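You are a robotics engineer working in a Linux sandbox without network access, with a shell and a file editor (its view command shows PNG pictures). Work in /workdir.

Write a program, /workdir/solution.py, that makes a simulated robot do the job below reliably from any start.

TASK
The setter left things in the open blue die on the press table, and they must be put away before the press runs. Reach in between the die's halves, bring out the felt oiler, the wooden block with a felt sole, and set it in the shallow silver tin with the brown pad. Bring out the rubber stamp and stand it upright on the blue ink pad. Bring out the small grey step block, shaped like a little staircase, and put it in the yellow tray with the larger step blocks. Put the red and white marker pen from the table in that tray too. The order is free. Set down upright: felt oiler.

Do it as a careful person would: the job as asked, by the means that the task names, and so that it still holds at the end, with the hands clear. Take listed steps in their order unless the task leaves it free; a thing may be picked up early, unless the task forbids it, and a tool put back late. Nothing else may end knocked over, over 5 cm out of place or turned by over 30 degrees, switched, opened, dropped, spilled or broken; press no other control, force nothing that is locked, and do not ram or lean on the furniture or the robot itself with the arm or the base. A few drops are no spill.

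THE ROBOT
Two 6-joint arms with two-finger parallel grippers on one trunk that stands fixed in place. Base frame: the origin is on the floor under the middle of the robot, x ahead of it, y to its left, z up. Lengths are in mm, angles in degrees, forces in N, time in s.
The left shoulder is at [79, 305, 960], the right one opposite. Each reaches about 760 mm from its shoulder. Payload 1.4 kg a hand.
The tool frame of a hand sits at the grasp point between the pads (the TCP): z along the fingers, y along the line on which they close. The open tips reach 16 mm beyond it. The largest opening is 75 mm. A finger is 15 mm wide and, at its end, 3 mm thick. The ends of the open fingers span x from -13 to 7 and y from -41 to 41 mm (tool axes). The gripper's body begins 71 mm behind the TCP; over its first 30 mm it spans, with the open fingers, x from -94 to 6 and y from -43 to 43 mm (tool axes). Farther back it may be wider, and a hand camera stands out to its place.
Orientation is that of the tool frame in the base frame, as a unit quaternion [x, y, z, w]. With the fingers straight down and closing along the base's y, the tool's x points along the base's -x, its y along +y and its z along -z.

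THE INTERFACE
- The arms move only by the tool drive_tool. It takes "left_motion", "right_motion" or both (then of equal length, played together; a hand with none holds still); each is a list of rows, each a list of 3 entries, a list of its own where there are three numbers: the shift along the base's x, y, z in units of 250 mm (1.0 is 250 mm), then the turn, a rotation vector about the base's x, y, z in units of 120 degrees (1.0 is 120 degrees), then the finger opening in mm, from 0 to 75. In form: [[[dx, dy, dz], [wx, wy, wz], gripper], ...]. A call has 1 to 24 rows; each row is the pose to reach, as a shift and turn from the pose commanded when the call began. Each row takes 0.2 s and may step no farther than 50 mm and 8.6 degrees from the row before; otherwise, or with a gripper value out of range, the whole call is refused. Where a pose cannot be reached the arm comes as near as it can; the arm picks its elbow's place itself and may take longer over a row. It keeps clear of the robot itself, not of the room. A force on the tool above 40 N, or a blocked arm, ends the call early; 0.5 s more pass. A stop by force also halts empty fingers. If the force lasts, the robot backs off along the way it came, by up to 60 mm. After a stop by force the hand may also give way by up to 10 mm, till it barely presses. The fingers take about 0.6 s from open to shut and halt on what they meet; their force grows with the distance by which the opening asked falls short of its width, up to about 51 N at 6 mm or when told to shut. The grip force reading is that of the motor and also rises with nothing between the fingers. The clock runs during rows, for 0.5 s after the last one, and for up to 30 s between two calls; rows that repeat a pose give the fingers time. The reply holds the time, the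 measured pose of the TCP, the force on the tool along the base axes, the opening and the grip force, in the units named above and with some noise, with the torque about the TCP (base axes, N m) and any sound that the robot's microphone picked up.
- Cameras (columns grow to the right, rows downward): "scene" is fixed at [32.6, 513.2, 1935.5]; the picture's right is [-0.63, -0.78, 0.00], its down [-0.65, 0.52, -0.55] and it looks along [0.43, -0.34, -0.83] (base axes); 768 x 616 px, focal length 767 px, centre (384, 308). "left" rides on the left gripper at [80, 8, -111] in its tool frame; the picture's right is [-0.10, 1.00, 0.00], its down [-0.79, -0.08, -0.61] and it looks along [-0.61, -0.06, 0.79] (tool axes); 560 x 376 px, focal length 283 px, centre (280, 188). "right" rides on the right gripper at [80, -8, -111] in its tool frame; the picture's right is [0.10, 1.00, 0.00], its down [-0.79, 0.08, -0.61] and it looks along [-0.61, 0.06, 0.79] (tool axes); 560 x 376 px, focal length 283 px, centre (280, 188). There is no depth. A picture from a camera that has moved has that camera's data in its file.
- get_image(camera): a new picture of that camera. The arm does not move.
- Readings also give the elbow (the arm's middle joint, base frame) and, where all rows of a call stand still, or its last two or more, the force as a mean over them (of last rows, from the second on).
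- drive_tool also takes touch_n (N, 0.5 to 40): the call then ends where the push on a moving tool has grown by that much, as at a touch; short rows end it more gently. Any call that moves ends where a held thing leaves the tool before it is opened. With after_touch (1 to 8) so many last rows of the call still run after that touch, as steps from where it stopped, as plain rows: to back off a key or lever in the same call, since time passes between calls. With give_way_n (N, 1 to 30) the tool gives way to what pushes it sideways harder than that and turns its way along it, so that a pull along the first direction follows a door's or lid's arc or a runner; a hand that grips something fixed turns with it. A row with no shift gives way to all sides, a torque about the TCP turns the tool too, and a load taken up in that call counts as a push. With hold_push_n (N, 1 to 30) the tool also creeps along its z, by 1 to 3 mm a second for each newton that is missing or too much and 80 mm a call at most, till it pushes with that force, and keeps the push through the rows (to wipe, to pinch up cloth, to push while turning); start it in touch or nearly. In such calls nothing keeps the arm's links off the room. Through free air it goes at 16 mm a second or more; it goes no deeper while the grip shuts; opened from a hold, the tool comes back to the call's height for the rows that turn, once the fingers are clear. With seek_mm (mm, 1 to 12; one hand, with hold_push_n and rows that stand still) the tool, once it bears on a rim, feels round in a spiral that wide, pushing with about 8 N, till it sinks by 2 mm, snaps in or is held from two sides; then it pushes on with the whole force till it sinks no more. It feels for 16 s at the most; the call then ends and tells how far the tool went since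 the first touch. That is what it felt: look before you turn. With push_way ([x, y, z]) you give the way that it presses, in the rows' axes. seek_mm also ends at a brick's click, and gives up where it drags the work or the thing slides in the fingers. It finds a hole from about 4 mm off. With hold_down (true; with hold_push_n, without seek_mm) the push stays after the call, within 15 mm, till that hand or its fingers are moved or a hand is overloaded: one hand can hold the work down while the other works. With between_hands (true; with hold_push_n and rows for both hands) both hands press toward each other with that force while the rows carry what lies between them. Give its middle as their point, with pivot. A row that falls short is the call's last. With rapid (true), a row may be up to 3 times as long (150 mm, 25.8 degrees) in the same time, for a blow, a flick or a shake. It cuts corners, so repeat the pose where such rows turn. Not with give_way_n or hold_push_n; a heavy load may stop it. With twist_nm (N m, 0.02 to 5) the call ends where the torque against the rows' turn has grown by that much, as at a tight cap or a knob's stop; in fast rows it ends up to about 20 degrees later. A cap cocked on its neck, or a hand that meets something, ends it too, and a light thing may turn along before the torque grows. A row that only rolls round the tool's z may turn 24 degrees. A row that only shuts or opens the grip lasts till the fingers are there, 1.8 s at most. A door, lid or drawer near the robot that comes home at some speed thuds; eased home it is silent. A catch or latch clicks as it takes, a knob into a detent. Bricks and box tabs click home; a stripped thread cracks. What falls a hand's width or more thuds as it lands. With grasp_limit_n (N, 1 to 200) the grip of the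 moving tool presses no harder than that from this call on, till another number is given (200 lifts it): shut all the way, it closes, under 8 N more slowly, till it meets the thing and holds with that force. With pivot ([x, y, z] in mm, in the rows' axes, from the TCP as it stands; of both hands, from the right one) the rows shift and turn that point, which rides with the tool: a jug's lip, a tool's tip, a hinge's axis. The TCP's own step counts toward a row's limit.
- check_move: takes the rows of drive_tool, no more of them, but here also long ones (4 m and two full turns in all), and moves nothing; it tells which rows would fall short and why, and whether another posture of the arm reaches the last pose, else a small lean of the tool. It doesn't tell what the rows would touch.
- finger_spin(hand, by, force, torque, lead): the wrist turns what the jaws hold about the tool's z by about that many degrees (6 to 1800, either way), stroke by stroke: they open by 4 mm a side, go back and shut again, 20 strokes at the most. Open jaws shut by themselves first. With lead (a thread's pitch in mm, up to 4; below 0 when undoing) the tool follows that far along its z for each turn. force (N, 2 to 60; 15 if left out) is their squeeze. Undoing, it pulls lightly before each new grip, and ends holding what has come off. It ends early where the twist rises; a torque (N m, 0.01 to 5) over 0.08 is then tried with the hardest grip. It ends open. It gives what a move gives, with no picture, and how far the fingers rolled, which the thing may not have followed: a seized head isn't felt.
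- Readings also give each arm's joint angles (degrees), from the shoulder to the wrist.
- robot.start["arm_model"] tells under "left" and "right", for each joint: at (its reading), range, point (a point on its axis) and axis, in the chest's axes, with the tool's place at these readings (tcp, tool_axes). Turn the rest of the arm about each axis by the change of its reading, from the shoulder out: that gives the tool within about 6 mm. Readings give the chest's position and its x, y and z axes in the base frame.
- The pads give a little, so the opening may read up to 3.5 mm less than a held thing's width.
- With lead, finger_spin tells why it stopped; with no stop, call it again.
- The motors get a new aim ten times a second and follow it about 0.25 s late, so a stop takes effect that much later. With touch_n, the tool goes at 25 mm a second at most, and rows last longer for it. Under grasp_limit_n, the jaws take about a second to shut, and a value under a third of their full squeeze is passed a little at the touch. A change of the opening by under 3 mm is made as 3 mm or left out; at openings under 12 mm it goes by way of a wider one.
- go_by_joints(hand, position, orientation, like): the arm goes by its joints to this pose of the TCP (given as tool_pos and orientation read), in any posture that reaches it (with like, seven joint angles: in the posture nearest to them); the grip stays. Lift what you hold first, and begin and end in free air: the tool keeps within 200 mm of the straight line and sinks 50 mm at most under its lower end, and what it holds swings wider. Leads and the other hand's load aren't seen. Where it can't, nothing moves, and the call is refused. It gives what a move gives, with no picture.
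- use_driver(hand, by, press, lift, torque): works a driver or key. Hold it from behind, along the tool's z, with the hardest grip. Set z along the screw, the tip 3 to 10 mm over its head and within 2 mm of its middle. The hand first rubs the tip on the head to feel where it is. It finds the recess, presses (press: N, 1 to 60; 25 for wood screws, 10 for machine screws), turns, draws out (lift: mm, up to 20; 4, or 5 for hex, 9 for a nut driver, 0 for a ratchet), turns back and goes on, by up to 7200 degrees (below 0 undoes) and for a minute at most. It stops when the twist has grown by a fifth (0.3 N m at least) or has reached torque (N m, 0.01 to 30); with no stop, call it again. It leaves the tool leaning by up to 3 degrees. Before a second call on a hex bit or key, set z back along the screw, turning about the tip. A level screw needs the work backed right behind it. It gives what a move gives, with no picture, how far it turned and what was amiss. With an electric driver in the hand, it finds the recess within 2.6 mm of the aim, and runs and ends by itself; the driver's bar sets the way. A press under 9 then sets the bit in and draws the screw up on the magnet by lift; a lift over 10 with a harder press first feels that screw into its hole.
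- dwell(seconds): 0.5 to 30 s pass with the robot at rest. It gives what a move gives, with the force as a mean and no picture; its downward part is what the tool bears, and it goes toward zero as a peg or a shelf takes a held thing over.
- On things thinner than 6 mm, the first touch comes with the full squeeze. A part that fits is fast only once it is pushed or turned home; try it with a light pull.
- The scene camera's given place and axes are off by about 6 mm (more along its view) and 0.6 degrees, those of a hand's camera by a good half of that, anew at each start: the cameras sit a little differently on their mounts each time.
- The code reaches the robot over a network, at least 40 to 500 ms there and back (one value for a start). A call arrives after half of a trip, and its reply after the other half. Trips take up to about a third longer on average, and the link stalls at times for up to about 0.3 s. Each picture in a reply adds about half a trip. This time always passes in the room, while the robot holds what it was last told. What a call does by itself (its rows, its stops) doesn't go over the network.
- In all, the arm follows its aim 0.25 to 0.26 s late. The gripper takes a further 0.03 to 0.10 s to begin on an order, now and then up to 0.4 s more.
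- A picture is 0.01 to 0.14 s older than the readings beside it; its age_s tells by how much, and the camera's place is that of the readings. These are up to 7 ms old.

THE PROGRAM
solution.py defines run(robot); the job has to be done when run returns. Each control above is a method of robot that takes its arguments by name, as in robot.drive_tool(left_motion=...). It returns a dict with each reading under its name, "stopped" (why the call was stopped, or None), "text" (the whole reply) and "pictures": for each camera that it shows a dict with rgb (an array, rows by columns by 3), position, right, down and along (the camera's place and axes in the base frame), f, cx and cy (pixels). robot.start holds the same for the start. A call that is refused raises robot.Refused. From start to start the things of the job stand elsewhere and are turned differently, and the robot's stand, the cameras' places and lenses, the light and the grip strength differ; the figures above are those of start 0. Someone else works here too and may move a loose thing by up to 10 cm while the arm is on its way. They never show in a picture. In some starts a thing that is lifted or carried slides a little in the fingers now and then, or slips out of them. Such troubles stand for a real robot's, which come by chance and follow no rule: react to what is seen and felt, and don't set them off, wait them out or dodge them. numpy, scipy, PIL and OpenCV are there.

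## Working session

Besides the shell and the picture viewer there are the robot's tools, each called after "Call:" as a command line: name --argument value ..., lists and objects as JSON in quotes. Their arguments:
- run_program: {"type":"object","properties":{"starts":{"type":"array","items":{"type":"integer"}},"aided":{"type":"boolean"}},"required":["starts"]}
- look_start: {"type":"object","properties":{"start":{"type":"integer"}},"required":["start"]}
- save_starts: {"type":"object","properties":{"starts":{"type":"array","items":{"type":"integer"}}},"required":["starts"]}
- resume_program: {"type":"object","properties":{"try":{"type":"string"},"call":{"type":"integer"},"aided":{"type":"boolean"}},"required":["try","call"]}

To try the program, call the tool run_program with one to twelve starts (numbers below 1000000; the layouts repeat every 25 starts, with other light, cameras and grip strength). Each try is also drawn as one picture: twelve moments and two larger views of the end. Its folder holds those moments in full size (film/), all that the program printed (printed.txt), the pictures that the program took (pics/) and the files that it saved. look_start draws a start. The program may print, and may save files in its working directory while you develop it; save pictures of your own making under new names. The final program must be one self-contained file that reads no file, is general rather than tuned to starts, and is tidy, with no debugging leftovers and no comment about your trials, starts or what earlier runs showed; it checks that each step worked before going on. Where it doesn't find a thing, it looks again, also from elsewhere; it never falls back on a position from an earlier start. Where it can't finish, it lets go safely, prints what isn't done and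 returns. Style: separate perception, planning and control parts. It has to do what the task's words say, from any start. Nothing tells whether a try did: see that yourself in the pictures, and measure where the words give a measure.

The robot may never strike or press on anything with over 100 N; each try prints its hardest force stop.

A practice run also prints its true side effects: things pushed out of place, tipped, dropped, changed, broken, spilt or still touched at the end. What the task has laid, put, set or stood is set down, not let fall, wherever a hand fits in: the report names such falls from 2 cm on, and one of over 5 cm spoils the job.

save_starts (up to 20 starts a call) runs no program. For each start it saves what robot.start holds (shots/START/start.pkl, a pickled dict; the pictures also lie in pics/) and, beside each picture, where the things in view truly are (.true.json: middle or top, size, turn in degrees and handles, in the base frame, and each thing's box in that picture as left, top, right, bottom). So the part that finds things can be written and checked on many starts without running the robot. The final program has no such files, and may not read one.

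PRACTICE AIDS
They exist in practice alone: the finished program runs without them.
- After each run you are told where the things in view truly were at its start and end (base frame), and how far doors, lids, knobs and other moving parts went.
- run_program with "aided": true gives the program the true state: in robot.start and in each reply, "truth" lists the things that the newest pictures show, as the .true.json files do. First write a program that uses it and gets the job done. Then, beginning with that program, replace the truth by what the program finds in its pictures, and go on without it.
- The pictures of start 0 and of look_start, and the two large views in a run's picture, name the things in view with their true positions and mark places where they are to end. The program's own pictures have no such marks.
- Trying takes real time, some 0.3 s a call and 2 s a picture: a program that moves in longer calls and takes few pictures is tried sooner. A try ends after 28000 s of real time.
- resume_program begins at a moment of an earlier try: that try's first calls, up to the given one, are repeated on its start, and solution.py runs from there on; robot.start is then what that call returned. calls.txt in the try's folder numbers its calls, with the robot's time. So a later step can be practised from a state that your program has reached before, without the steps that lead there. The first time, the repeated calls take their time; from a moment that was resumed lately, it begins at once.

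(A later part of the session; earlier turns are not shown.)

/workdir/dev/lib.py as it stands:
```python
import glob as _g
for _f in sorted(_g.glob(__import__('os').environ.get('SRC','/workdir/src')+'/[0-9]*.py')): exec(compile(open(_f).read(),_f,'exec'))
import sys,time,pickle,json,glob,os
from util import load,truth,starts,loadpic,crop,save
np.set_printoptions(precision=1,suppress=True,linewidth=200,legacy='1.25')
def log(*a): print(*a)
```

Call:
run_program --starts '[200,201,202,203,204,207,208,210,211,212,215,217]'

```text
start 200: the program ran to its end; ended at 391 s after 110 calls; force stops 0; side effects: oil pad is still touched; picture: runs/021_start200/film.png
truly, at the start (base frame, mm): felt oiler middle [737.0, 380.0, 1133.0], turned -90.0 degrees; oil tin top [440.0, 450.0, 904.0], turned -90.0 degrees; rubber stamp middle [740.0, 280.0, 1149.0], turned -90.0 degrees; small step block middle [740.0, 170.0, 1127.0], turned -90.0 degrees; parts tray middle [450.0, 50.0, 937.0], turned -90.0 degrees; marker pen middle [578.0, 415.0, 909.0], turned -79.0 degrees; ink pad middle [421.0, 287.0, 908.0], turned -69.0 degrees; oil pad tin middle [440.0, 450.0, 908.0], turned -90.0 degrees; large step block middle [400.0, 87.0, 924.0], turned -95.0 degrees; large step block middle [400.0, 12.0, 924.0], turned -91.0 degrees; large step block middle [480.0, 87.0, 924.0], turned -81.0 degrees; large step block middle [480.0, 12.0, 924.0], turned -83.0 degrees; spanner middle [670.0, -530.0, 904.0], turned -82.0 degrees; clamp nut middle [662.0, 622.0, 946.0], turned -90.0 degrees
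truly, at the end (base frame, mm): felt oiler middle [731.0, 377.0, 1154.0], turned -91.0 degrees; oil tin top [440.0, 450.0, 904.0], turned -90.0 degrees; rubber stamp middle [740.0, 280.0, 1149.0], turned -90.0 degrees; small step block middle [449.0, 73.0, 920.0], turned -96.0 degrees; parts tray middle [450.0, 50.0, 937.0], turned -90.0 degrees; marker pen middle [524.0, 41.0, 914.0], turned 90.0 degrees; die lifter pad middle [880.0, 280.0, 1104.0], slid to -0.0 (shut 0.0, open 52.0); clamp nut middle [662.0, 622.0, 946.0], turned -90.0 degrees; front die strap middle [662.0, 640.0, 928.0], turned -90.0 degrees; oil pad tin middle [440.0, 450.0, 908.0], turned -90.0 degrees; ink pad middle [421.0, 287.0, 908.0], turned -69.0 degrees
truly, parts that move: die lifter pad slides from 0 (shut) to 52 (open) mm: -0 at the start, -0 to -0 on the way, -0 at the end
RESULT small step block True
RESULT marker pen True
n run
    try: _run(_Spy(robot))
         ~~~~^^^^^^^^^^^^^
  File "solution.py", line 2299, in run
    job.put_away(kind)
    ~~~~~~~~~~~~^^^^^^
  File "solution.py", line 2255, in put_away
    self.advance(kind)
    ~~~~~~~~~~~~^^^^^^
  File "solution.py", line 2244, in advance
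    self.pick(move.arm, kind, move.grip)
    ~~~~~~~~~^^^^^^^^^^^^^^^^^^^^^^^^^^^
  File "solution.py", line 2118, in pick
    arm.lift(12)
    ~~~~~~~~^^^^
  File "solution.py", line 1915, in lift
    self.slide(aim, pace=0.4)
    ~~~~~~~~~~^^^^^^^^^^^^^^^
  File "solution.py", line 1887, in slide
    return self.follow(path, pace, **options)
           ~~~~~~~~~~~^^^^^^^^^^^^^^^^^^^^^^^
  File "solution.py", line 1873, in follow
    if not self._drive(*poses[0].offset(poses[1:]), **options):
           ~~~~~~~~~~~^^^^^^^^^^^^^^^^^^^^^^^^^^^^^^^^^^^^^^^^
  File "solution.py", line 1843, in _drive
    reply = self.robot.drive_tool(**{f"{self.side}_motion": rows}, **options)
  File "solution.py", line 2338, in call
    reply = getattr(s.r, name)(**kw); _S["n"] += 1
    return self._answer()
           ~~~~~~~~~~~~^^
    nap()
    ~~~^^
       ~~~~~~~~~~~~~^^^^^^^^^^^^^^^^^^^^
  File "solution.py", line 2345, in _alarm
    def _alarm(*a): raise _Late()
                    ^^^^^^^^^^^^^
<run_path>._Late

cpu 225.454997283 real 2700.016123533249

start 201: the program did not end by itself; ended at 210 s after 75 calls; force stops 0; side effects: marker is still touched; picture: runs/021_start201/film.png
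truly, at the start (base frame, mm): felt oiler middle [737.0, 380.0, 1133.0], turned -90.0 degrees; oil tin top [440.0, 450.0, 904.0], turned -90.0 degrees; rubber stamp middle [740.0, 280.0, 1149.0], turned -90.0 degrees; small step block middle [740.0, 170.0, 1127.0], turned -90.0 degrees; parts tray middle [450.0, 50.0, 937.0], turned -90.0 degrees; marker pen middle [597.0, 249.0, 909.0], turned -73.0 degrees; ink pad middle [429.0, 284.0, 908.0], turned -29.0 degrees; large step block middle [400.0, 87.0, 924.0], turned -95.0 degrees; oil pad tin middle [440.0, 450.0, 908.0], turned -90.0 degrees; large step block middle [480.0, 87.0, 924.0], turned -81.0 degrees; large step block middle [400.0, 12.0, 924.0], turned -91.0 degrees; large step block middle [480.0, 12.0, 924.0], turned -83.0 degrees; spanner middle [670.0, -530.0, 904.0], turned -82.0 degrees
truly, at the end (base frame, mm): felt oiler middle [737.0, 380.0, 1133.0], turned -90.0 degrees; oil tin top [440.0, 450.0, 904.0], turned -90.0 degrees; rubber stamp middle [740.0, 280.0, 1149.0], turned -90.0 degrees; ink pad top [412.0, 252.0, 914.0], turned -29.0 degrees; small step block middle [523.0, 55.0, 927.0], turned -105.0 degrees; parts tray middle [450.0, 50.0, 937.0], turned -90.0 degrees; marker pen middle [569.0, 261.0, 975.0], turned -73.0 degrees; ink pad middle [429.0, 284.0, 908.0], turned -29.0 degrees; large step block middle [480.0, 88.0, 924.0], turned -82.0 degrees; oil pad tin middle [440.0, 450.0, 908.0], turned -90.0 degrees; large step block middle [400.0, 87.0, 924.0], turned -95.0 degrees; large step block middle [480.0, 12.0, 924.0], turned -83.0 degrees; large step block middle [400.0, 12.0, 924.0], turned -91.0 degrees; die lifter pad middle [880.0, 280.0, 1104.0], slid to -0.0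 (shut 0.0, open 52.0); clamp nut middle [662.0, 622.0, 946.0], turned -90.0 degrees; front die strap middle [662.0, 640.0, 928.0], turned -90.0 degrees
truly, parts that move: die lifter pad slides from 0 (shut) to 52 (open) mm: -0 at the start, -0 to -0 on the way, -0 at the end
RESULT small step block True

start 202: the program ran to its end; ended at 383 s after 104 calls; force stops 0; side effects: marker is still touched; picture: runs/021_start202/film.png
truly, at the start (base frame, mm): felt oiler middle [687.0, 230.0, 1133.0], turned -90.0 degrees; oil tin top [381.0, 268.0, 904.0], turned -173.0 degrees; rubber stamp middle [690.0, 130.0, 1149.0], turned -90.0 degrees; ink pad top [382.0, 136.0, 914.0], turned -180.0 degrees; small step block middle [690.0, 20.0, 1127.0], turned -90.0 degrees; parts tray middle [400.0, -100.0, 937.0], turned -90.0 degrees; marker pen middle [536.0, 87.0, 909.0], turned 128.0 degrees; oil pad tin middle [381.0, 268.0, 908.0], turned -173.0 degrees; ink pad middle [382.0, 100.0, 908.0], turned -180.0 degrees; large step block middle [350.0, -138.0, 924.0], turned -91.0 degrees; clamp nut middle [612.0, 472.0, 946.0], turned -90.0 degrees; front die strap middle [612.0, 490.0, 928.0], turned -90.0 degrees; large step block middle [430.0, -138.0, 924.0], turned -83.0 degrees; large step block middle [350.0, -63.0, 924.0], turned -95.0 degrees; large step block middle [430.0, -63.0, 924.0], turned -81.0 degrees; front heel block middle [612.0, 555.0, 909.0], turned -90.0 degrees
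truly, at the end (base frame, mm): felt oiler middle [687.0, 230.0, 1133.0], turned -90.0 degrees; oil tin top [381.0, 268.0, 904.0], turned -173.0 degrees; rubber stamp middle [690.0, 130.0, 1149.0], turned -90.0 degrees; small step block middle [391.0, -94.0, 924.0], turned -90.0 degrees; parts tray middle [400.0, -100.0, 937.0], turned -90.0 degrees; marker pen middle [468.0, -106.0, 960.0], turned 92.0 degrees; large step block middle [430.0, -137.0, 924.0], turned -83.0 degrees; large step block middle [432.0, -61.0, 924.0], turned -79.0 degrees; large step block middle [350.0, -137.0, 924.0], turned -91.0 degrees; large step block middle [350.0, -62.0, 924.0], turned -95.0 degrees; ink pad middle [382.0, 100.0, 908.0], turned -180.0 degrees; clamp nut middle [750.0, -274.0, 946.0], turned -90.0 degrees; rear die strap middle [750.0, -290.0, 928.0], turned -90.0 degrees; rear heel block middle [750.0, -355.0, 909.0], turned -90.0 degrees; oil pad tin middle [381.0, 268.0, 908.0], turned -173.0 degrees
truly, parts that move: die lifter pad slides from 0 (shut) to 52 (open) mm: -0 at the start, -0 to -0 on the way, -0 at the end
RESULT small step block True
Setback: the fingers missed the marker pen.
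Setback: the marker pen is not where it was.
Setback: the marker pen is not where it was.
t self.put_down(arm, lambda: self.planner.goals(kind, home), look):
           ~~~~~~~~~~~~~^^^^^^^^^^^^^^^^^^^^^^^^^^^^^^^^^^^^^^^^^^^^^^^^^^^
  File "solution.py", line 2158, in put_down
    if self.descend(arm, tool, places.hover) < max(places.drop, allowance):
       ~~~~~~~~~~~~^^^^^^^^^^^^^^^^^^^^^^^^^
  File "solution.py", line 2138, in descend
    arm.settle(tool.shifted((hover - 42) * UP))
    ~~~~~~~~~~^^^^^^^^^^^^^^^^^^^^^^^^^^^^^^^^^
  File "solution.py", line 1901, in settle
    self.slide(target)
    ~~~~~~~~~~^^^^^^^^
  File "solution.py", line 1887, in slide
    return self.follow(path, pace, **options)
           ~~~~~~~~~~~^^^^^^^^^^^^^^^^^^^^^^^
  File "solution.py", line 1873, in follow
    if not self._drive(*poses[0].offset(poses[1:]), **options):
           ~~~~~~~~~~~^^^^^^^^^^^^^^^^^^^^^^^^^^^^^^^^^^^^^^^^
  File "solution.py", line 1843, in _drive
    reply = self.robot.drive_tool(**{f"{self.side}_motion": rows}, **options)
  File "solution.py", line 2338, in call
    reply = getattr(s.r, name)(**kw); _S["n"] += 1
    return self._answer()
           ~~~~~~~~~~~~^^
    nap()
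    ~~~^^
       ~~~~~~~~~~~~~^^^^^^^^^^^^^^^^^^^^
  File "solution.py", line 2345, in _alarm
    def _alarm(*a): raise _Late()
                    ^^^^^^^^^^^^^
<run_path>._Late

cpu 241.05516431 real 2700.0167491436005

start 203: the simulator could not run this start; take another

start 204: the simulator could not run this start; take another

start 207: the simulator could not run this start; take another

start 208: the program ran to its end; ended at 388 s after 87 calls; force stops 0; side effects: marker is still touched; picture: runs/021_start208/film.png
truly, at the start (base frame, mm): felt oiler middle [737.0, -120.0, 1133.0], turned -90.0 degrees; oil tin top [433.0, -42.0, 904.0], turned 66.0 degrees; rubber stamp middle [740.0, -220.0, 1149.0], turned -90.0 degrees; small step block middle [740.0, -330.0, 1127.0], turned -90.0 degrees; parts tray middle [441.0, -465.0, 937.0], turned -101.0 degrees; marker pen middle [553.0, -154.0, 909.0], turned 95.0 degrees; ink pad middle [432.0, -236.0, 908.0], turned -102.0 degrees; oil pad tin middle [433.0, -42.0, 908.0], turned 66.0 degrees; large step block middle [478.0, -434.0, 924.0], turned -93.0 degrees; large step block middle [463.0, -508.0, 924.0], turned -94.0 degrees; front die strap middle [662.0, 140.0, 928.0], turned -90.0 degrees; clamp nut middle [662.0, 122.0, 946.0], turned -90.0 degrees
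truly, at the end (base frame, mm): felt oiler middle [737.0, -120.0, 1133.0], turned -90.0 degrees; oil tin top [433.0, -42.0, 904.0], turned 66.0 degrees; rubber stamp middle [740.0, -220.0, 1149.0], turned -90.0 degrees; ink pad top [397.0, -228.0, 914.0], turned -102.0 degrees; small step block middle [446.0, -440.0, 920.0], turned -100.0 degrees; parts tray middle [441.0, -465.0, 937.0], turned -101.0 degrees; marker pen middle [458.0, -490.0, 1010.0], turned 19.0 degrees; large step block middle [463.0, -508.0, 924.0], turned -94.0 degrees; large step block middle [478.0, -434.0, 924.0], turned -93.0 degrees; large step block middle [385.0, -492.0, 924.0], turned -102.0 degrees; large step block middle [399.0, -419.0, 924.0], turned -106.0 degrees; ink pad middle [432.0, -236.0, 908.0], turned -102.0 degrees; clamp nut middle [800.0, -624.0, 946.0], turned -90.0 degrees; rear die strap middle [800.0, -640.0, 928.0], turned -90.0 degrees; rear heel block middle [800.0, -705.0, 909.0], turned -90.0 degrees
truly, parts that move: die lifter pad slides from 0 (shut) to 52 (open) mm: -0 at the start, -0 to -0 on the way, -0 at the end
RESULT small step block True
e(self.room.things[home].pose.p))
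           ~~~~~~~~~~~~~~~^^^^^
  File "solution.py", line 2185, in carry_home
    if not self.put_down(arm, lambda: self.planner.goals(kind, home), look):
           ~~~~~~~~~~~~~^^^^^^^^^^^^^^^^^^^^^^^^^^^^^^^^^^^^^^^^^^^^^^^^^^^
  File "solution.py", line 2154, in put_down
    self.go(arm, tool.shifted(places.hover * UP))
    ~~~~~~~^^^^^^^^^^^^^^^^^^^^^^^^^^^^^^^^^^^^^^
  File "solution.py", line 1999, in go
    self.travel(arm, arm.joints_for(pose))
    ~~~~~~~~~~~^^^^^^^^^^^^^^^^^^^^^^^^^^^
  File "solution.py", line 1988, in travel
    arm.follow(path, 0.7 if arm.held else 1.0)
    ~~~~~~~~~~^^^^^^^^^^^^^^^^^^^^^^^^^^^^^^^^
  File "solution.py", line 1873, in follow
    if not self._drive(*poses[0].offset(poses[1:]), **options):
           ~~~~~~~~~~~^^^^^^^^^^^^^^^^^^^^^^^^^^^^^^^^^^^^^^^^
  File "solution.py", line 1843, in _drive
    reply = self.robot.drive_tool(**{f"{self.side}_motion": rows}, **options)
  File "solution.py", line 2338, in call
    reply = getattr(s.r, name)(**kw); _S["n"] += 1
    return self._answer()
           ~~~~~~~~~~~~^^
    nap()
    ~~~^^
       ~~~~~~~~~~~~~^^^^^^^^^^^^^^^^^^^^
  File "solution.py", line 2345, in _alarm
    def _alarm(*a): raise _Late()
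                    ^^^^^^^^^^^^^
<run_path>._Late

cpu 229.17228295400002 real 2700.0370976924896

start 210: the program ran to its end; ended at 356 s after 109 calls; force stops 0; side effects: oil pad is still touched; picture: runs/021_start210/film.png
truly, at the start (base frame, mm): felt oiler middle [737.0, -120.0, 1133.0], turned -90.0 degrees; oil tin top [442.0, -41.0, 904.0], turned 112.0 degrees; rubber stamp middle [740.0, -220.0, 1149.0], turned -90.0 degrees; ink pad top [446.0, -210.0, 914.0], turned 112.0 degrees; small step block middle [740.0, -330.0, 1127.0], turned -90.0 degrees; parts tray middle [450.0, -450.0, 937.0], turned -90.0 degrees; marker pen middle [572.0, -166.0, 909.0], turned 124.0 degrees; large step block middle [400.0, -488.0, 924.0], turned -91.0 degrees; large step block middle [400.0, -413.0, 924.0], turned -95.0 degrees; large step block middle [480.0, -488.0, 924.0], turned -83.0 degrees; large step block middle [480.0, -413.0, 924.0], turned -81.0 degrees; ink pad middle [412.0, -223.0, 908.0], turned 112.0 degrees; oil pad tin middle [442.0, -41.0, 908.0], turned 112.0 degrees; strap clamp middle [660.0, 400.0, 910.0], turned -86.0 degrees; front heel block middle [662.0, 205.0, 909.0], turned -90.0 degrees; front die strap middle [662.0, 140.0, 928.0], turned -90.0 degrees
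truly, at the end (base frame, mm): felt oiler middle [400.0, 202.0, 949.0], turned -75.0 degrees; oil tin top [442.0, -41.0, 904.0], turned 112.0 degrees; rubber stamp middle [740.0, -220.0, 1149.0], turned -90.0 degrees; ink pad top [446.0, -210.0, 914.0], turned 112.0 degrees; small step block middle [434.0, -426.0, 921.0], turned -92.0 degrees; parts tray middle [450.0, -450.0, 937.0], turned -90.0 degrees; marker pen middle [525.0, -458.0, 913.0], turned 90.0 degrees; oil pad tin middle [442.0, -41.0, 908.0], turned 112.0 degrees; front heel block middle [662.0, 205.0, 909.0], turned -90.0 degrees; front die strap middle [662.0, 140.0, 928.0], turned -90.0 degrees; clamp nut middle [662.0, 122.0, 946.0], turned -90.0 degrees; strap clamp middle [660.0, 400.0, 910.0], turned -86.0 degrees; ink pad middle [412.0, -223.0, 908.0], turned 112.0 degrees
truly, parts that move: die lifter pad slides from 0 (shut) to 52 (open) mm: -0 at the start, -0 to -0 on the way, -0 at the end
RESULT small step block True
RESULT marker pen True
^^^^^^^^
  File "solution.py", line 2207, in carry_aside
    if not self.put_down(arm, goals, look):
           ~~~~~~~~~~~~~^^^^^^^^^^^^^^^^^^
  File "solution.py", line 2158, in put_down
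    if self.descend(arm, tool, places.hover) < max(places.drop, allowance):
       ~~~~~~~~~~~~^^^^^^^^^^^^^^^^^^^^^^^^^
  File "solution.py", line 2138, in descend
    arm.settle(tool.shifted((hover - 42) * UP))
    ~~~~~~~~~~^^^^^^^^^^^^^^^^^^^^^^^^^^^^^^^^^
  File "solution.py", line 1901, in settle
    self.slide(target)
    ~~~~~~~~~~^^^^^^^^
  File "solution.py", line 1887, in slide
    return self.follow(path, pace, **options)
           ~~~~~~~~~~~^^^^^^^^^^^^^^^^^^^^^^^
  File "solution.py", line 1873, in follow
    if not self._drive(*poses[0].offset(poses[1:]), **options):
           ~~~~~~~~~~~^^^^^^^^^^^^^^^^^^^^^^^^^^^^^^^^^^^^^^^^
  File "solution.py", line 1843, in _drive
    reply = self.robot.drive_tool(**{f"{self.side}_motion": rows}, **options)
  File "solution.py", line 2338, in call
    reply = getattr(s.r, name)(**kw); _S["n"] += 1
    return self._answer()
           ~~~~~~~~~~~~^^
    nap()
    ~~~^^
       ~~~~~~~~~~~~~^^^^^^^^^^^^^^^^^^^^
  File "solution.py", line 2345, in _alarm
    def _alarm(*a): raise _Late()
                    ^^^^^^^^^^^^^
<run_path>._Late

cpu 221.614529491 real 2700.031648874283

start 211: the program did not end by itself; ended at 152 s after 47 calls; force stops 0; side effects: none; picture: runs/021_start211/film.png
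truly, at the start (base frame, mm): felt oiler middle [687.0, 30.0, 1133.0], turned -90.0 degrees; oil tin top [390.0, 100.0, 904.0], turned -90.0 degrees; rubber stamp middle [690.0, -70.0, 1149.0], turned -90.0 degrees; ink pad top [398.0, -78.0, 914.0], turned 79.0 degrees; small step block middle [690.0, -180.0, 1127.0], turned -90.0 degrees; parts tray middle [410.0, -263.0, 937.0], turned -77.0 degrees; marker pen middle [486.0, 100.0, 909.0], turned -83.0 degrees; oil pad tin middle [390.0, 100.0, 908.0], turned -90.0 degrees; large step block middle [353.0, -238.0, 924.0], turned -82.0 degrees; large step block middle [448.0, -293.0, 924.0], turned -70.0 degrees; clamp nut middle [612.0, 272.0, 946.0], turned -90.0 degrees; large step block middle [431.0, -220.0, 924.0], turned -68.0 degrees; front die strap middle [612.0, 290.0, 928.0], turned -90.0 degrees; front heel block middle [612.0, 355.0, 909.0], turned -90.0 degrees; ink pad middle [362.0, -71.0, 908.0], turned 79.0 degrees; strap clamp middle [610.0, 550.0, 910.0], turned -86.0 degrees
truly, at the end (base frame, mm): felt oiler middle [687.0, 30.0, 1133.0], turned -90.0 degrees; oil tin top [390.0, 100.0, 904.0], turned -90.0 degrees; rubber stamp middle [690.0, -70.0, 1149.0], turned -90.0 degrees; ink pad top [398.0, -78.0, 914.0], turned 79.0 degrees; small step block middle [390.0, -243.0, 921.0], turned -72.0 degrees; parts tray middle [410.0, -263.0, 937.0], turned -77.0 degrees; marker pen middle [486.0, 100.0, 909.0], turned -83.0 degrees; large step block middle [370.0, -311.0, 924.0], turned -78.0 degrees; large step block middle [352.0, -238.0, 924.0], turned -81.0 degrees; large step block middle [448.0, -293.0, 924.0], turned -70.0 degrees
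truly, parts that move: die lifter pad slides from 0 (shut) to 52 (open) mm: -0 at the start, -0 to -0 on the way, -0 at the end
RESULT small step block True

start 212: the program ran to its end; ended at 415 s after 85 calls; force stops 0; side effects: none; picture: runs/021_start212/film.png
truly, at the start (base frame, mm): felt oiler middle [687.0, 230.0, 1133.0], turned -90.0 degrees; oil tin top [381.0, 308.0, 904.0], turned 73.0 degrees; rubber stamp middle [690.0, 130.0, 1149.0], turned -90.0 degrees; ink pad top [407.0, 149.0, 914.0], turned 96.0 degrees; small step block middle [690.0, 20.0, 1127.0], turned -90.0 degrees; parts tray middle [400.0, -100.0, 937.0], turned -90.0 degrees; marker pen middle [502.0, 146.0, 909.0], turned 79.0 degrees; oil pad tin middle [381.0, 308.0, 908.0], turned 73.0 degrees; ink pad middle [371.0, 145.0, 908.0], turned 96.0 degrees; large step block middle [350.0, -138.0, 924.0], turned -91.0 degrees; front die strap middle [612.0, 490.0, 928.0], turned -90.0 degrees; large step block middle [430.0, -138.0, 924.0], turned -83.0 degrees; large step block middle [350.0, -63.0, 924.0], turned -95.0 degrees; large step block middle [430.0, -63.0, 924.0], turned -81.0 degrees
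truly, at the end (base frame, mm): felt oiler middle [687.0, 230.0, 1133.0], turned -90.0 degrees; oil tin top [381.0, 308.0, 904.0], turned 73.0 degrees; rubber stamp middle [690.0, 130.0, 1149.0], turned -90.0 degrees; ink pad top [407.0, 149.0, 914.0], turned 96.0 degrees; small step block middle [690.0, 21.0, 1127.0], turned -90.0 degrees; parts tray middle [400.0, -100.0, 937.0], turned -90.0 degrees; marker pen middle [502.0, 146.0, 909.0], turned 79.0 degrees; die lifter pad middle [830.0, 130.0, 1104.0], slid to -0.0 (shut 0.0, open 52.0); large step block middle [430.0, -63.0, 924.0], turned -81.0 degrees; clamp nut middle [750.0, -274.0, 946.0], turned -90.0 degrees; large step block middle [430.0, -138.0, 924.0], turned -83.0 degrees; rear die strap middle [750.0, -290.0, 928.0], turned -90.0 degrees; oil pad tin middle [381.0, 308.0, 908.0], turned 73.0 degrees; ink pad middle [371.0, 145.0, 908.0], turned 96.0 degrees; large step block middle [350.0, -63.0, 924.0], turned -95.0 degrees; large step block middle [350.0, -138.0, 924.0], turned -91.0 degrees
truly, parts that move: die lifter pad slides from 0 (shut) to 52 (open) mm: -0 at the start, -0 to -0 on the way, -0 at the end
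Setback: the small step block is not where it was.
Setback: the small step block is not where it was.
Setback: the small step block is not where it was.
Setback: the small step block is not where it was.
Setback: the small step block is not where it was.
Traceback (most recent call last):
  File "solution.py", line 2352, in run
    try: _run(_Spy(robot))
         ~~~~^^^^^^^^^^^^^
  File "solution.py", line 2299, in run
    job.put_away(kind)
    ~~~~~~~~~~~~^^^^^^
  File "solution.py", line 2255, in put_away
    self.advance(kind)
    ~~~~~~~~~~~~^^^^^^
  File "solution.py", line 2244, in advance
    self.pick(move.arm, kind, move.grip)
    ~~~~~~~~~^^^^^^^^^^^^^^^^^^^^^^^^^^^
  File "solution.py", line 2109, in pick
    arm.set_fingers(0, grasp_limit_n=kind.squeeze)
    ~~~~~~~~~~~~~~~^^^^^^^^^^^^^^^^^^^^^^^^^^^^^^^
  File "solution.py", line 1935, in set_fingers
    self._drive(np.zeros((3, 3)), np.zeros((3, 3)), **options)
    ~~~~~~~~~~~^^^^^^^^^^^^^^^^^^^^^^^^^^^^^^^^^^^^^^^^^^^^^^^
  File "solution.py", line 1843, in _drive
    reply = self.robot.drive_tool(**{f"{self.side}_motion": rows}, **options)
  File "solution.py", line 2338, in call
    reply = getattr(s.r, name)(**kw); _S["n"] += 1
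  File "solution.py", line 2345, in _alarm
    def _alarm(*a): raise _Late()
                    ^^^^^^^^^^^^^
<run_path>._Late

cpu 279.644142917 real 2700.007665872574

start 215: the program ran to its end; ended at 412 s after 94 calls; force stops 0; side effects: none; picture: runs/021_start215/film.png
truly, at the start (base frame, mm): felt oiler middle [687.0, 130.0, 1133.0], turned -90.0 degrees; oil tin top [406.0, 199.0, 904.0], turned 80.0 degrees; rubber stamp middle [690.0, 30.0, 1149.0], turned -90.0 degrees; ink pad top [408.0, 27.0, 914.0], turned 93.0 degrees; small step block middle [690.0, -80.0, 1127.0], turned -90.0 degrees; parts tray middle [400.0, -200.0, 937.0], turned -90.0 degrees; marker pen middle [508.0, -1.0, 909.0], turned 92.0 degrees; oil pad tin middle [406.0, 199.0, 908.0], turned 80.0 degrees; large step block middle [350.0, -238.0, 924.0], turned -91.0 degrees; large step block middle [430.0, -238.0, 924.0], turned -83.0 degrees; ink pad middle [372.0, 25.0, 908.0], turned 93.0 degrees; clamp nut middle [612.0, 372.0, 946.0], turned -90.0 degrees; front die strap middle [612.0, 390.0, 928.0], turned -90.0 degrees; large step block middle [350.0, -163.0, 924.0], turned -95.0 degrees; front heel block middle [612.0, 455.0, 909.0], turned -90.0 degrees; large step block middle [430.0, -163.0, 924.0], turned -81.0 degrees
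truly, at the end (base frame, mm): felt oiler middle [687.0, 130.0, 1133.0], turned -90.0 degrees; oil tin top [406.0, 199.0, 904.0], turned 80.0 degrees; rubber stamp middle [690.0, 30.0, 1149.0], turned -90.0 degrees; ink pad top [408.0, 27.0, 914.0], turned 93.0 degrees; small step block middle [391.0, -182.0, 920.0], turned -98.0 degrees; parts tray middle [400.0, -200.0, 937.0], turned -90.0 degrees; marker pen middle [474.0, -203.0, 913.0], turned 90.0 degrees; clamp nut middle [612.0, 372.0, 946.0], turned -90.0 degrees; front die strap middle [612.0, 390.0, 928.0], turned -90.0 degrees; front heel block middle [612.0, 455.0, 909.0], turned -90.0 degrees; oil pad tin middle [406.0, 199.0, 908.0], turned 80.0 degrees; strap clamp middle [610.0, 650.0, 910.0], turned -86.0 degrees; large step block middle [350.0, -237.0, 924.0], turned -91.0 degrees
truly, parts that move: die lifter pad slides from 0 (shut) to 52 (open) mm: -0 at the start, -0 to -0 on the way, -0 at the end
RESULT small step block True
RESULT marker pen True
nce(kind)
    ~~~~~~~~~~~~^^^^^^
  File "solution.py", line 2244, in advance
    self.pick(move.arm, kind, move.grip)
    ~~~~~~~~~^^^^^^^^^^^^^^^^^^^^^^^^^^^
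  File "solution.py", line 2100, in pick
    tool = self.aim(arm, kind, grip)
  File "solution.py", line 2086, in aim
    self.go(arm, backed_off(tool) if lookout is None else lookout)
    ~~~~~~~^^^^^^^^^^^^^^^^^^^^^^^^^^^^^^^^^^^^^^^^^^^^^^^^^^^^^^^
  File "solution.py", line 1999, in go
    self.travel(arm, arm.joints_for(pose))
    ~~~~~~~~~~~^^^^^^^^^^^^^^^^^^^^^^^^^^^
  File "solution.py", line 1988, in travel
    arm.follow(path, 0.7 if arm.held else 1.0)
    ~~~~~~~~~~^^^^^^^^^^^^^^^^^^^^^^^^^^^^^^^^
  File "solution.py", line 1873, in follow
    if not self._drive(*poses[0].offset(poses[1:]), **options):
           ~~~~~~~~~~~^^^^^^^^^^^^^^^^^^^^^^^^^^^^^^^^^^^^^^^^
  File "solution.py", line 1843, in _drive
    reply = self.robot.drive_tool(**{f"{self.side}_motion": rows}, **options)
  File "solution.py", line 2338, in call
    reply = getattr(s.r, name)(**kw); _S["n"] += 1
    return self._answer()
           ~~~~~~~~~~~~^^
    nap()
    ~~~^^
       ~~~~~~~~~~~~~^^^^^^^^^^^^^^^^^^^^
  File "solution.py", line 2345, in _alarm
    def _alarm(*a): raise _Late()
                    ^^^^^^^^^^^^^
<run_path>._Late

cpu 214.945372958 real 2700.0088584423065

start 217: the simulator could not run this start; take another
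```

```bash
cd /workdir; free -m; df -h /workdir /tmp | cat; ps aux --sort=-rss | head -8 | cut -c1-160; dmesg 2>/dev/null | tail -5; du -sh runs; grep -E "small step block|SETBACK|register|RESULT" runs/021_start212/log.txt | grep -v " d " | cut -c1-170
```

```text
               total        used        free      shared  buff/cache   available
Mem:            3984         363        3595          13         246        3620
Swap:              0           0           0
Filesystem      Size  Used Avail Use% Mounted on
/dev/vda        252G  2.9G   79G   4% /
/dev/vda        252G  2.9G   79G   4% /
USER       PID %CPU %MEM    VSZ   RSS TTY      STAT START   TIME COMMAND
root         1  0.4  0.3  68752 14504 ?        S<Ll Dec25   4:52 /process_api --firecracker-init --addr 0.0.0.0:2024 --max-ws-buffer-size 32768 --block-local-co
agent    32269  0.0  0.1   7112  4232 ?        R    00:34   0:00 ps aux --sort=-rss
agent      449  0.0  0.0   6336  3668 ?        Ss   Dec25   0:01 bash /dev/fd/3
agent    32262  0.0  0.0   6336  3664 ?        S    00:34   0:00 bash /dev/fd/3
agent    32271  0.0  0.0   7696  3408 ?        S    00:34   0:00 cut -c1-160
agent    32270  0.0  0.0   7696  3280 ?        S    00:34   0:00 head -8
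958M	runs
[13 52s]   register 0.69 210 [ 0.4  0.3 -0.4  0.  -1.6  2.9  2.7 -2.7  0.9]
[13 52s]   miss small step block 0.0 0.0
[13 52s]   see small step block 0.78 1.0
[13 52s] PLAN small step block 0 right 46.8 [383.1 -85.8 920. ] [ 33.1  52.9  37.4  -0.3 124.2   0. ] [ 32.1  21.   89.4  53.2 101.6  34.5]
[19 86s]   register 0.65 255 [-1.2  0.4  0.4  1.   0.6 -1.9  2.6 -0.9  0.6]
[19 86s]   see small step block 0.67 0.8
[22 90s]   register 0.68 276 [ 0.5 -0.3  0.5  0.1  0.2  0.3  2.3 -0.2  0.2]
[22 90s]   miss small step block 0.61 0.67
[22 90s]   see small step block 0.0 0.0
[22 90s] SETBACK the small step block is not where it was
[26 98s]   register 0.61 253 [ 0.   0.2 -0.  -0.1  0.1  0.2  0.3 -1.   1.2]
[26 98s]   miss small step block 0.0 0.0
[26 98s]   see small step block 0.83 0.99
[26 98s] PLAN small step block 0 right 44.2 [377.9 -91.5 920.8] [ 33.4  51.2  41.1  -2.3 123.2   0. ] [29.8 27.4 80.8 63.4 95.5 33.4]
[29 101s]   register 0.64 262 [-0.1 -0.1  0.1 -0.1  0.1 -0.1 -0.1  0.2 -0.1]
[29 101s]   miss small step block 0.62 1.0
[29 101s]   see small step block 0.0 0.0
[29 101s] SETBACK the small step block is not where it was
[33 112s]   register 0.61 247 [ 0.   0.  -0.   0.1 -0.2  0.1 -0.2 -0.   0.4]
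[33 112s]   miss small step block 0.0 0.0
[33 112s]   see small step block 0.81 0.99
[33 112s] PLAN small step block 0 right 46.9 [377.9 -91.5 920.8] [ 32.5  51.6  40.4  -2.  119.4   0. ] [29.9 27.6 80.9 63.2 95.6 33.5]
[36 142s]   register 0.65 288 [-0.1  0.1 -0.1  0.2 -0.   0.  -0.5 -0.7 -0.2]
[36 142s]   see small step block 0.67 1.0
[39 152s]   register 0.64 284 [ 0.3  0.  -0.2  0.3  0.1  0.2  1.6 -0.2 -0.5]
[39 152s]   miss small step block 0.6 0.67
[39 152s]   see small step block 0.12 0.58
[39 152s] SETBACK the small step block is not where it was
[43 199s]   register 0.59 247 [-0.   0.1 -0.2 -0.1  0.   0.  -0.2 -0.2  0.7]
[43 199s]   miss small step block 0.0 0.0
[43 199s]   see small step block 0.77 0.99
[43 199s] PLAN small step block 0 right 47.9 [377.9 -91.5 920.8] [ 33.5  54.7  34.7   0.6 123.3   0. ] [30.1 27.8 80.6 63.3 95.6 33.7]
[46 234s]   register 0.64 287 [-0.2 -0.   0.   0.1 -0.  -0.1 -0.1  0.1  0.2]
[46 234s]   see small step block 0.71 1.0
[49 241s]   register 0.67 288 [ 0.3 -0.   0.1 -0.   0.   0.1  0.9  0.  -0.2]
[49 241s]   miss small step block 0.52 0.78
[49 241s]   see small step block 0.0 0.0
[49 241s] SETBACK the small step block is not where it was
[54 255s]   register 0.59 245 [-0.   0.1 -0.  -0.1  0.   0.1  0.  -0.1  0.5]
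[54 255s]   miss small step block 0.0 0.0
[54 255s]   see small step block 0.76 0.99
[59 300s]   register 0.7 296 [-0.1 -0.3  0.3  0.  -0.1 -0.   1.7 -1.1  0.4]
[59 300s]   see small step block 0.83 1.0
[59 300s] PLAN small step block 0 right 44.5 [377.9 -91.5 920.8] [ 33.5  51.9  40.1  -2.  123.5   0. ] [30.1 27.9 80.6 63.2 95.6 33.7]
[65 330s]   register 0.63 256 [-0.1  0.1  0.  -0.1  0.1  0.  -0.   0.2 -0.2]
[65 330s]   see small step block 0.75 1.0
[68 338s]   register 0.66 284 [ 0.2 -0.2  0.3 -0.  -0.1  0.   1.1  0.4  0.3]
[68 338s]   miss small step block 0.61 0.68
[68 338s]   see small step block 0.0 0.0
[68 338s] SETBACK the small step block is not where it was
[73 357s]   register 0.59 245 [-0.   0.  -0.1 -0.  -0.   0.1 -0.2 -0.   0.5]
[73 357s]   miss small step block 0.0 0.0
[73 357s]   see small step block 0.78 0.99
[73 357s] PLAN small step block 0 right 47.4 [377.9 -91.5 920.8] [ 33.6  54.6  35.4   0.1 123.4   0. ] [30.2 27.9 80.7 63.1 95.6 33.8]
[76 391s]   register 0.63 289 [-0.2 -0.   0.   0.  -0.  -0.2 -0.1  0.3  0.2]
[76 391s]   see small step block 0.7 1.0
[79 396s]   register 0.66 272 [ 0.2 -0.   0.  -0.  -0.   0.1  0.7  0.  -0.2]
[79 396s]   see small step block 0.63 0.67
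[84 413s]   grip small step block tool [ 687.1   -2.4 1134.7] true None force [-8.1 -5.1 -3.2]
```

```bash
cd /workdir; awk '/RESULT small/{f=1} f' runs/021_start202/log.txt | grep -E "marker pen|SETBACK|register|RESULT|lower|view|spot" | cut -c1-190; tail -3 runs/021_start201/log.txt | cut -c1-170; tail -3 runs/021_start211/log.txt | cut -c1-170; cat runs/021_start211/printed.txt | tail
```

```text
[55 160s] RESULT small step block True
[58 168s]   see marker pen 0.99 1.0
[58 168s] PLAN marker pen 0 left 32.2 [486.1 -93.2 906. ] [ 23.5  34.1  78.3  32.2  81.7 -28.6] [ 45.9  44.4  62.6  33.4  88.3 -34.4]
[61 199s]   register 0.83 259 [-0.5 -0.3  0.1  0.2 -0.5 -0.3  0.6 -0.3  0.1]
[61 199s]   see marker pen 1.01 0.82
[61 199s]   view left True err [-1.1 -0.1  0.4  0.8 -0.1 -2.9  4.2  2.8  0.4] [('tray', [412.0, -93.0, 938.0]), ('pad', [386.0, 110.0, 907.0]), ('pen', [539.0, 98.0, 910.0]), ('stamp', [699.
[63 210s]   register 0.69 156 [ 0.  -0.1  0.5 -0.3  0.1 -0.  -0.2 -0.2  0.4]
[63 210s]   see marker pen 1.02 0.85
[63 210s]   view left True err [-1.1 -0.1  0.7  0.8  0.  -2.8  4.1  2.7  0.7] [('tray', [412.0, -95.0, 938.0]), ('pen', [537.0, 99.0, 910.0])]
[68 225s]   lower -0.3 [-0.6  0.   1.8]
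[69 228s]   lower -2.6 [ 0.8 -1.   3.5]
[70 230s]   lower -2.5 [-0.7  0.2  4.7]
[70 230s]   grip marker pen tool [542.4  91.2 919.3] true None force [-0.7  0.2  4.7]
[71 233s] SETBACK the fingers missed the marker pen
[74 241s] PLAN marker pen 0 left 31.2 [485.5 -92.1 906. ] [ 23.5  32.7  80.6  31.3  81.7 -28.6] [ 46.1  43.9  63.6  32.9  89.3 -33.2]
[76 248s]   register 0.79 292 [ 0.2 -0.  -0.1 -0.2 -0.1 -0.1  0.  -0.3  0.1]
[76 248s]   miss marker pen 0.31 0.49
[76 248s]   see marker pen 0.39 0.52
[76 248s]   view left True err [-0.9 -0.2  0.7  0.8 -0.2 -2.9  4.3  2.4  1.1] [('tray', [412.0, -93.0, 938.0]), ('stamp', [699.0, 143.0, 1149.0]), ('block', [393.0, -91.0, 921.0])]
[76 248s] SETBACK the marker pen is not where it was
[79 263s]   register 0.8 161 [ 0.1  0.2 -0.1 -0.  -0.1 -0.   0.2 -0.  -0.3]
[79 263s]   miss marker pen 0.0 0.0
[79 263s]   see marker pen 0.71 0.8
[79 263s]   view left True err [-0.9 -0.   0.4  0.9 -0.4 -3.   4.5  2.3  0.9] [('tray', [412.0, -94.0, 938.0]), ('pen', [519.0, 121.0, 910.0])]
[79 263s] PLAN marker pen 0 left 29.7 [485.5 -92.8 906. ] [ 21.5  27.1  89.1  28.9  79.7 -31.5] [ 46.1  43.7  63.9  32.8  88.7 -34. ]
[81 279s]   register 0.78 246 [-0.1  0.  -0.  -0.1  0.2 -0.1 -0.1 -0.3  0.1]
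[81 279s]   miss marker pen 0.58 0.58
[81 279s]   see marker pen 0.57 0.58
[81 279s]   view left True err [-0.9  0.1  0.1  1.1 -0.1 -2.9  3.9  2.   1.5] [('tray', [412.0, -94.0, 938.0]), ('pad', [385.0, 109.0, 907.0]), ('stamp', [707.0, 138.0, 1149.0]), ('block', [
[81 279s] SETBACK the marker pen is not where it was
[84 294s]   register 0.84 182 [-0.3  0.1 -0.  -0.1 -0.3 -0.   0.3 -0.6 -0.1]
[84 294s]   miss marker pen 0.0 0.0
[84 294s]   see marker pen 0.96 0.69
[84 294s]   view left True err [-1.3  0.1  0.2  1.1 -0.5 -3.1  4.5  0.8  1.4] [('tray', [413.0, -95.0, 938.0]), ('pen', [496.0, 152.0, 910.0])]
[84 294s] PLAN marker pen 0 left 30.4 [486.  -93.5 906. ] [ 18.3  20.1  99.2  26.3  77.8 -34.2] [ 46.   43.7  64.1  32.6  88.7 -34. ]
[86 309s]   register 0.85 164 [-0.1  0.1  0.  -0.1  0.1 -0.1  0.8  0.4  0.1]
[86 309s]   see marker pen 0.99 1.0
[86 309s]   view left True err [-1.4 -0.   0.3  1.3 -0.3 -3.1  6.   0.4  1.9] [('tray', [413.0, -95.0, 938.0]), ('pad', [385.0, 107.0, 907.0]), ('pen', [496.0, 153.0, 910.0]), ('block', [393
[88 316s]   register 0.86 126 [ 0.2 -0.2  0.2 -0.1  0.1  0.1 -0.2 -0.8  0. ]
[88 316s]   see marker pen 1.01 0.82
[88 316s]   view left True err [-1.3 -0.4  0.8  1.  -0.2 -3.2  5.8 -1.1  1.6] [('tray', [413.0, -95.0, 938.0]), ('pad', [387.0, 106.0, 907.0]), ('pen', [495.0, 154.0, 910.0])]
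[92 329s]   lower -1.3 [-0.3  1.   5.8]
[93 331s]   lower -2.5 [0.2 0.5 9.2]
[93 331s]   grip marker pen tool [496.7 147.2 919.3] true None force [0.2 0.5 9.2]
[101 359s]   register 0.82 159 [ 0.1  0.6 -0.2  0.   0.  -0.1 -1.5  1.6 -0.7]
[101 359s]   view left True err [-1.2  0.4  0.3  0.9 -0.1 -3.2  3.7  1.3  0.6] [('tray', [413.0, -98.0, 938.0])]
[74 207s]     d l 5 [585.  256.9 934.2] 34 F [0.  1.4 0.5] gap 15.6 
[75 210s]     d l 8 [559.2 271.7 987.5] 35 F [ 1.2 -0.5 -1.9] gap 15.6 
[75 210s]   settled [-0.8  2.4  7.8] [-0.4 -1.1 -0. ]
[47 151s]   see felt oiler 0.94 1.0
[47 151s]   see rubber stamp 0.9 1.0
[47 151s]   see small step block 0.64 0.86
RESULT small step block True
```

```bash
cd /workdir/dev; export OMP_NUM_THREADS=1 OPENBLAS_NUM_THREADS=1; timeout 200 python vw.py 21:212 19,22,29,39,49,79 3 1 1 2>&1 | tail -3; cat s1.py tp.py
```

```text
# first scene look of a run, replayed
from vw import *
import lib
def first_scene(r):
    f=[f for f in handfiles(r) if 'scene' in f][1]
    return loadpic(f)
def scene_eyes(r):
    s=int(rundir(r).split('start')[-1]); d=load(s%25)
    class R:
        start=d
        def get_image(s,camera): return dict(pictures={camera:pic})
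    pic=first_scene(r); rob=R(); arms=[]
    e=Eyes(rob,arms); assert e.find_press(); return e,s
if __name__=='__main__':
    for r in sys.argv[1].split(','):
        e,s=scene_eyes(r); room=e.room; p=e.scene_picture(); o=room.press.pose.p; print(r,o)
        e._recognise(p,[TRAY,INK_PAD,TIN,PEN])
        for k,dy,dx in((OILER,100,87),(STAMP,0,90)):
            S=room.bodies(k); m=match(p,k,Pose(o+(dx,dy,210),about_z(-90)),S); print(' true',k.name,round(m.quality,2),round(m.share,2),m.pose.p-o)
            print('  likely',(np.array(likely_places(p,k,k.rests[0][0],room.places_for(k),S,6))-o).round().tolist())
        a=np.hstack([p.rgb.astype(np.uint8),np.dstack([p.layers[LAYERS.index('tan')]*255]*3).astype(np.uint8)]); save(a,'/workdir/dev/a.png')
from ts import *
class R:
    def __init__(s,d): s.start=d
def setup(s):
    d=load(s); arms=[Arm(R(d),h) for h in('left','right')]; T=truth(s)
    st=[t for t in T if t['name']=='rubber stamp'][0]['centre']
    room=Room(Body(PRESS,Pose([st[0]-90,st[1],900])))
    for t in T:
        if 'centre' not in t: continue
        if t['name'] in KINDS: room.things[KINDS[t['name']]]=Body(KINDS[t['name']],tpose(t))
        if t['name']=='large step block': room.blocks.append(Body(LARGE_BLOCK,tpose(t)))
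    for k,dy,dx in((OILER,100,-3),(BLOCK,-110,0)): room.things[k]=Body(k,Pose([st[0]+dx,st[1]+dy,1110],about_z(-90)))
    for a in arms: a.mount=Pose([80,8*a.mirror,-111],np.array([[-.098*a.mirror,-.787,-.609],[.995,-.078*a.mirror,-.06*a.mirror],[0,-.612,.791]]))
    return room,arms,Planner(room,arms)
def lean(T): return round(np.degrees(np.arccos(-T.R[2,2])))
if __name__=='__main__':
  for s in eval(sys.argv[1]):
    room,arms,pl=setup(s); print('start',s,room.press.pose.p,len(room.blocks))
    for k in CARRIED:
        if k not in room.things or HOMES[k] not in room.things: print('  ',k.name,'unknown'); continue
        for step in range(3):
            t0=time.time(); g=pl.goals(k,HOMES[k]); th=room.things[k]
            for stops in range(2):
                for tier,gg in enumerate(g):
                    m=pl.first_move(th,k.grips[0],[gg],stops)
                    if m: break
                if m: break
            if not m: print('  ',k.name,'NONE',[len(x.poses) for x in g],[bool(pl.picks(a,th,k.grips[0],5)) for a in arms],f'{time.time()-t0:.0f}s'); break
            a,b=th.pose@m.grip.pose,m.place@m.grip.pose
            print('  ',k.name.split()[-1],stops,'tier',tier,m.arm.side,f'{m.cost:.0f}','lean',lean(a),lean(b),'to',m.place.p.round(),m.arm.joints_for(a).round()[2:],m.arm.joints_for(b).round()[2:],f'{time.time()-t0:.0f}s',flush=True)
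            room.things[k]=Body(k,m.place)
            if not stops: break
```

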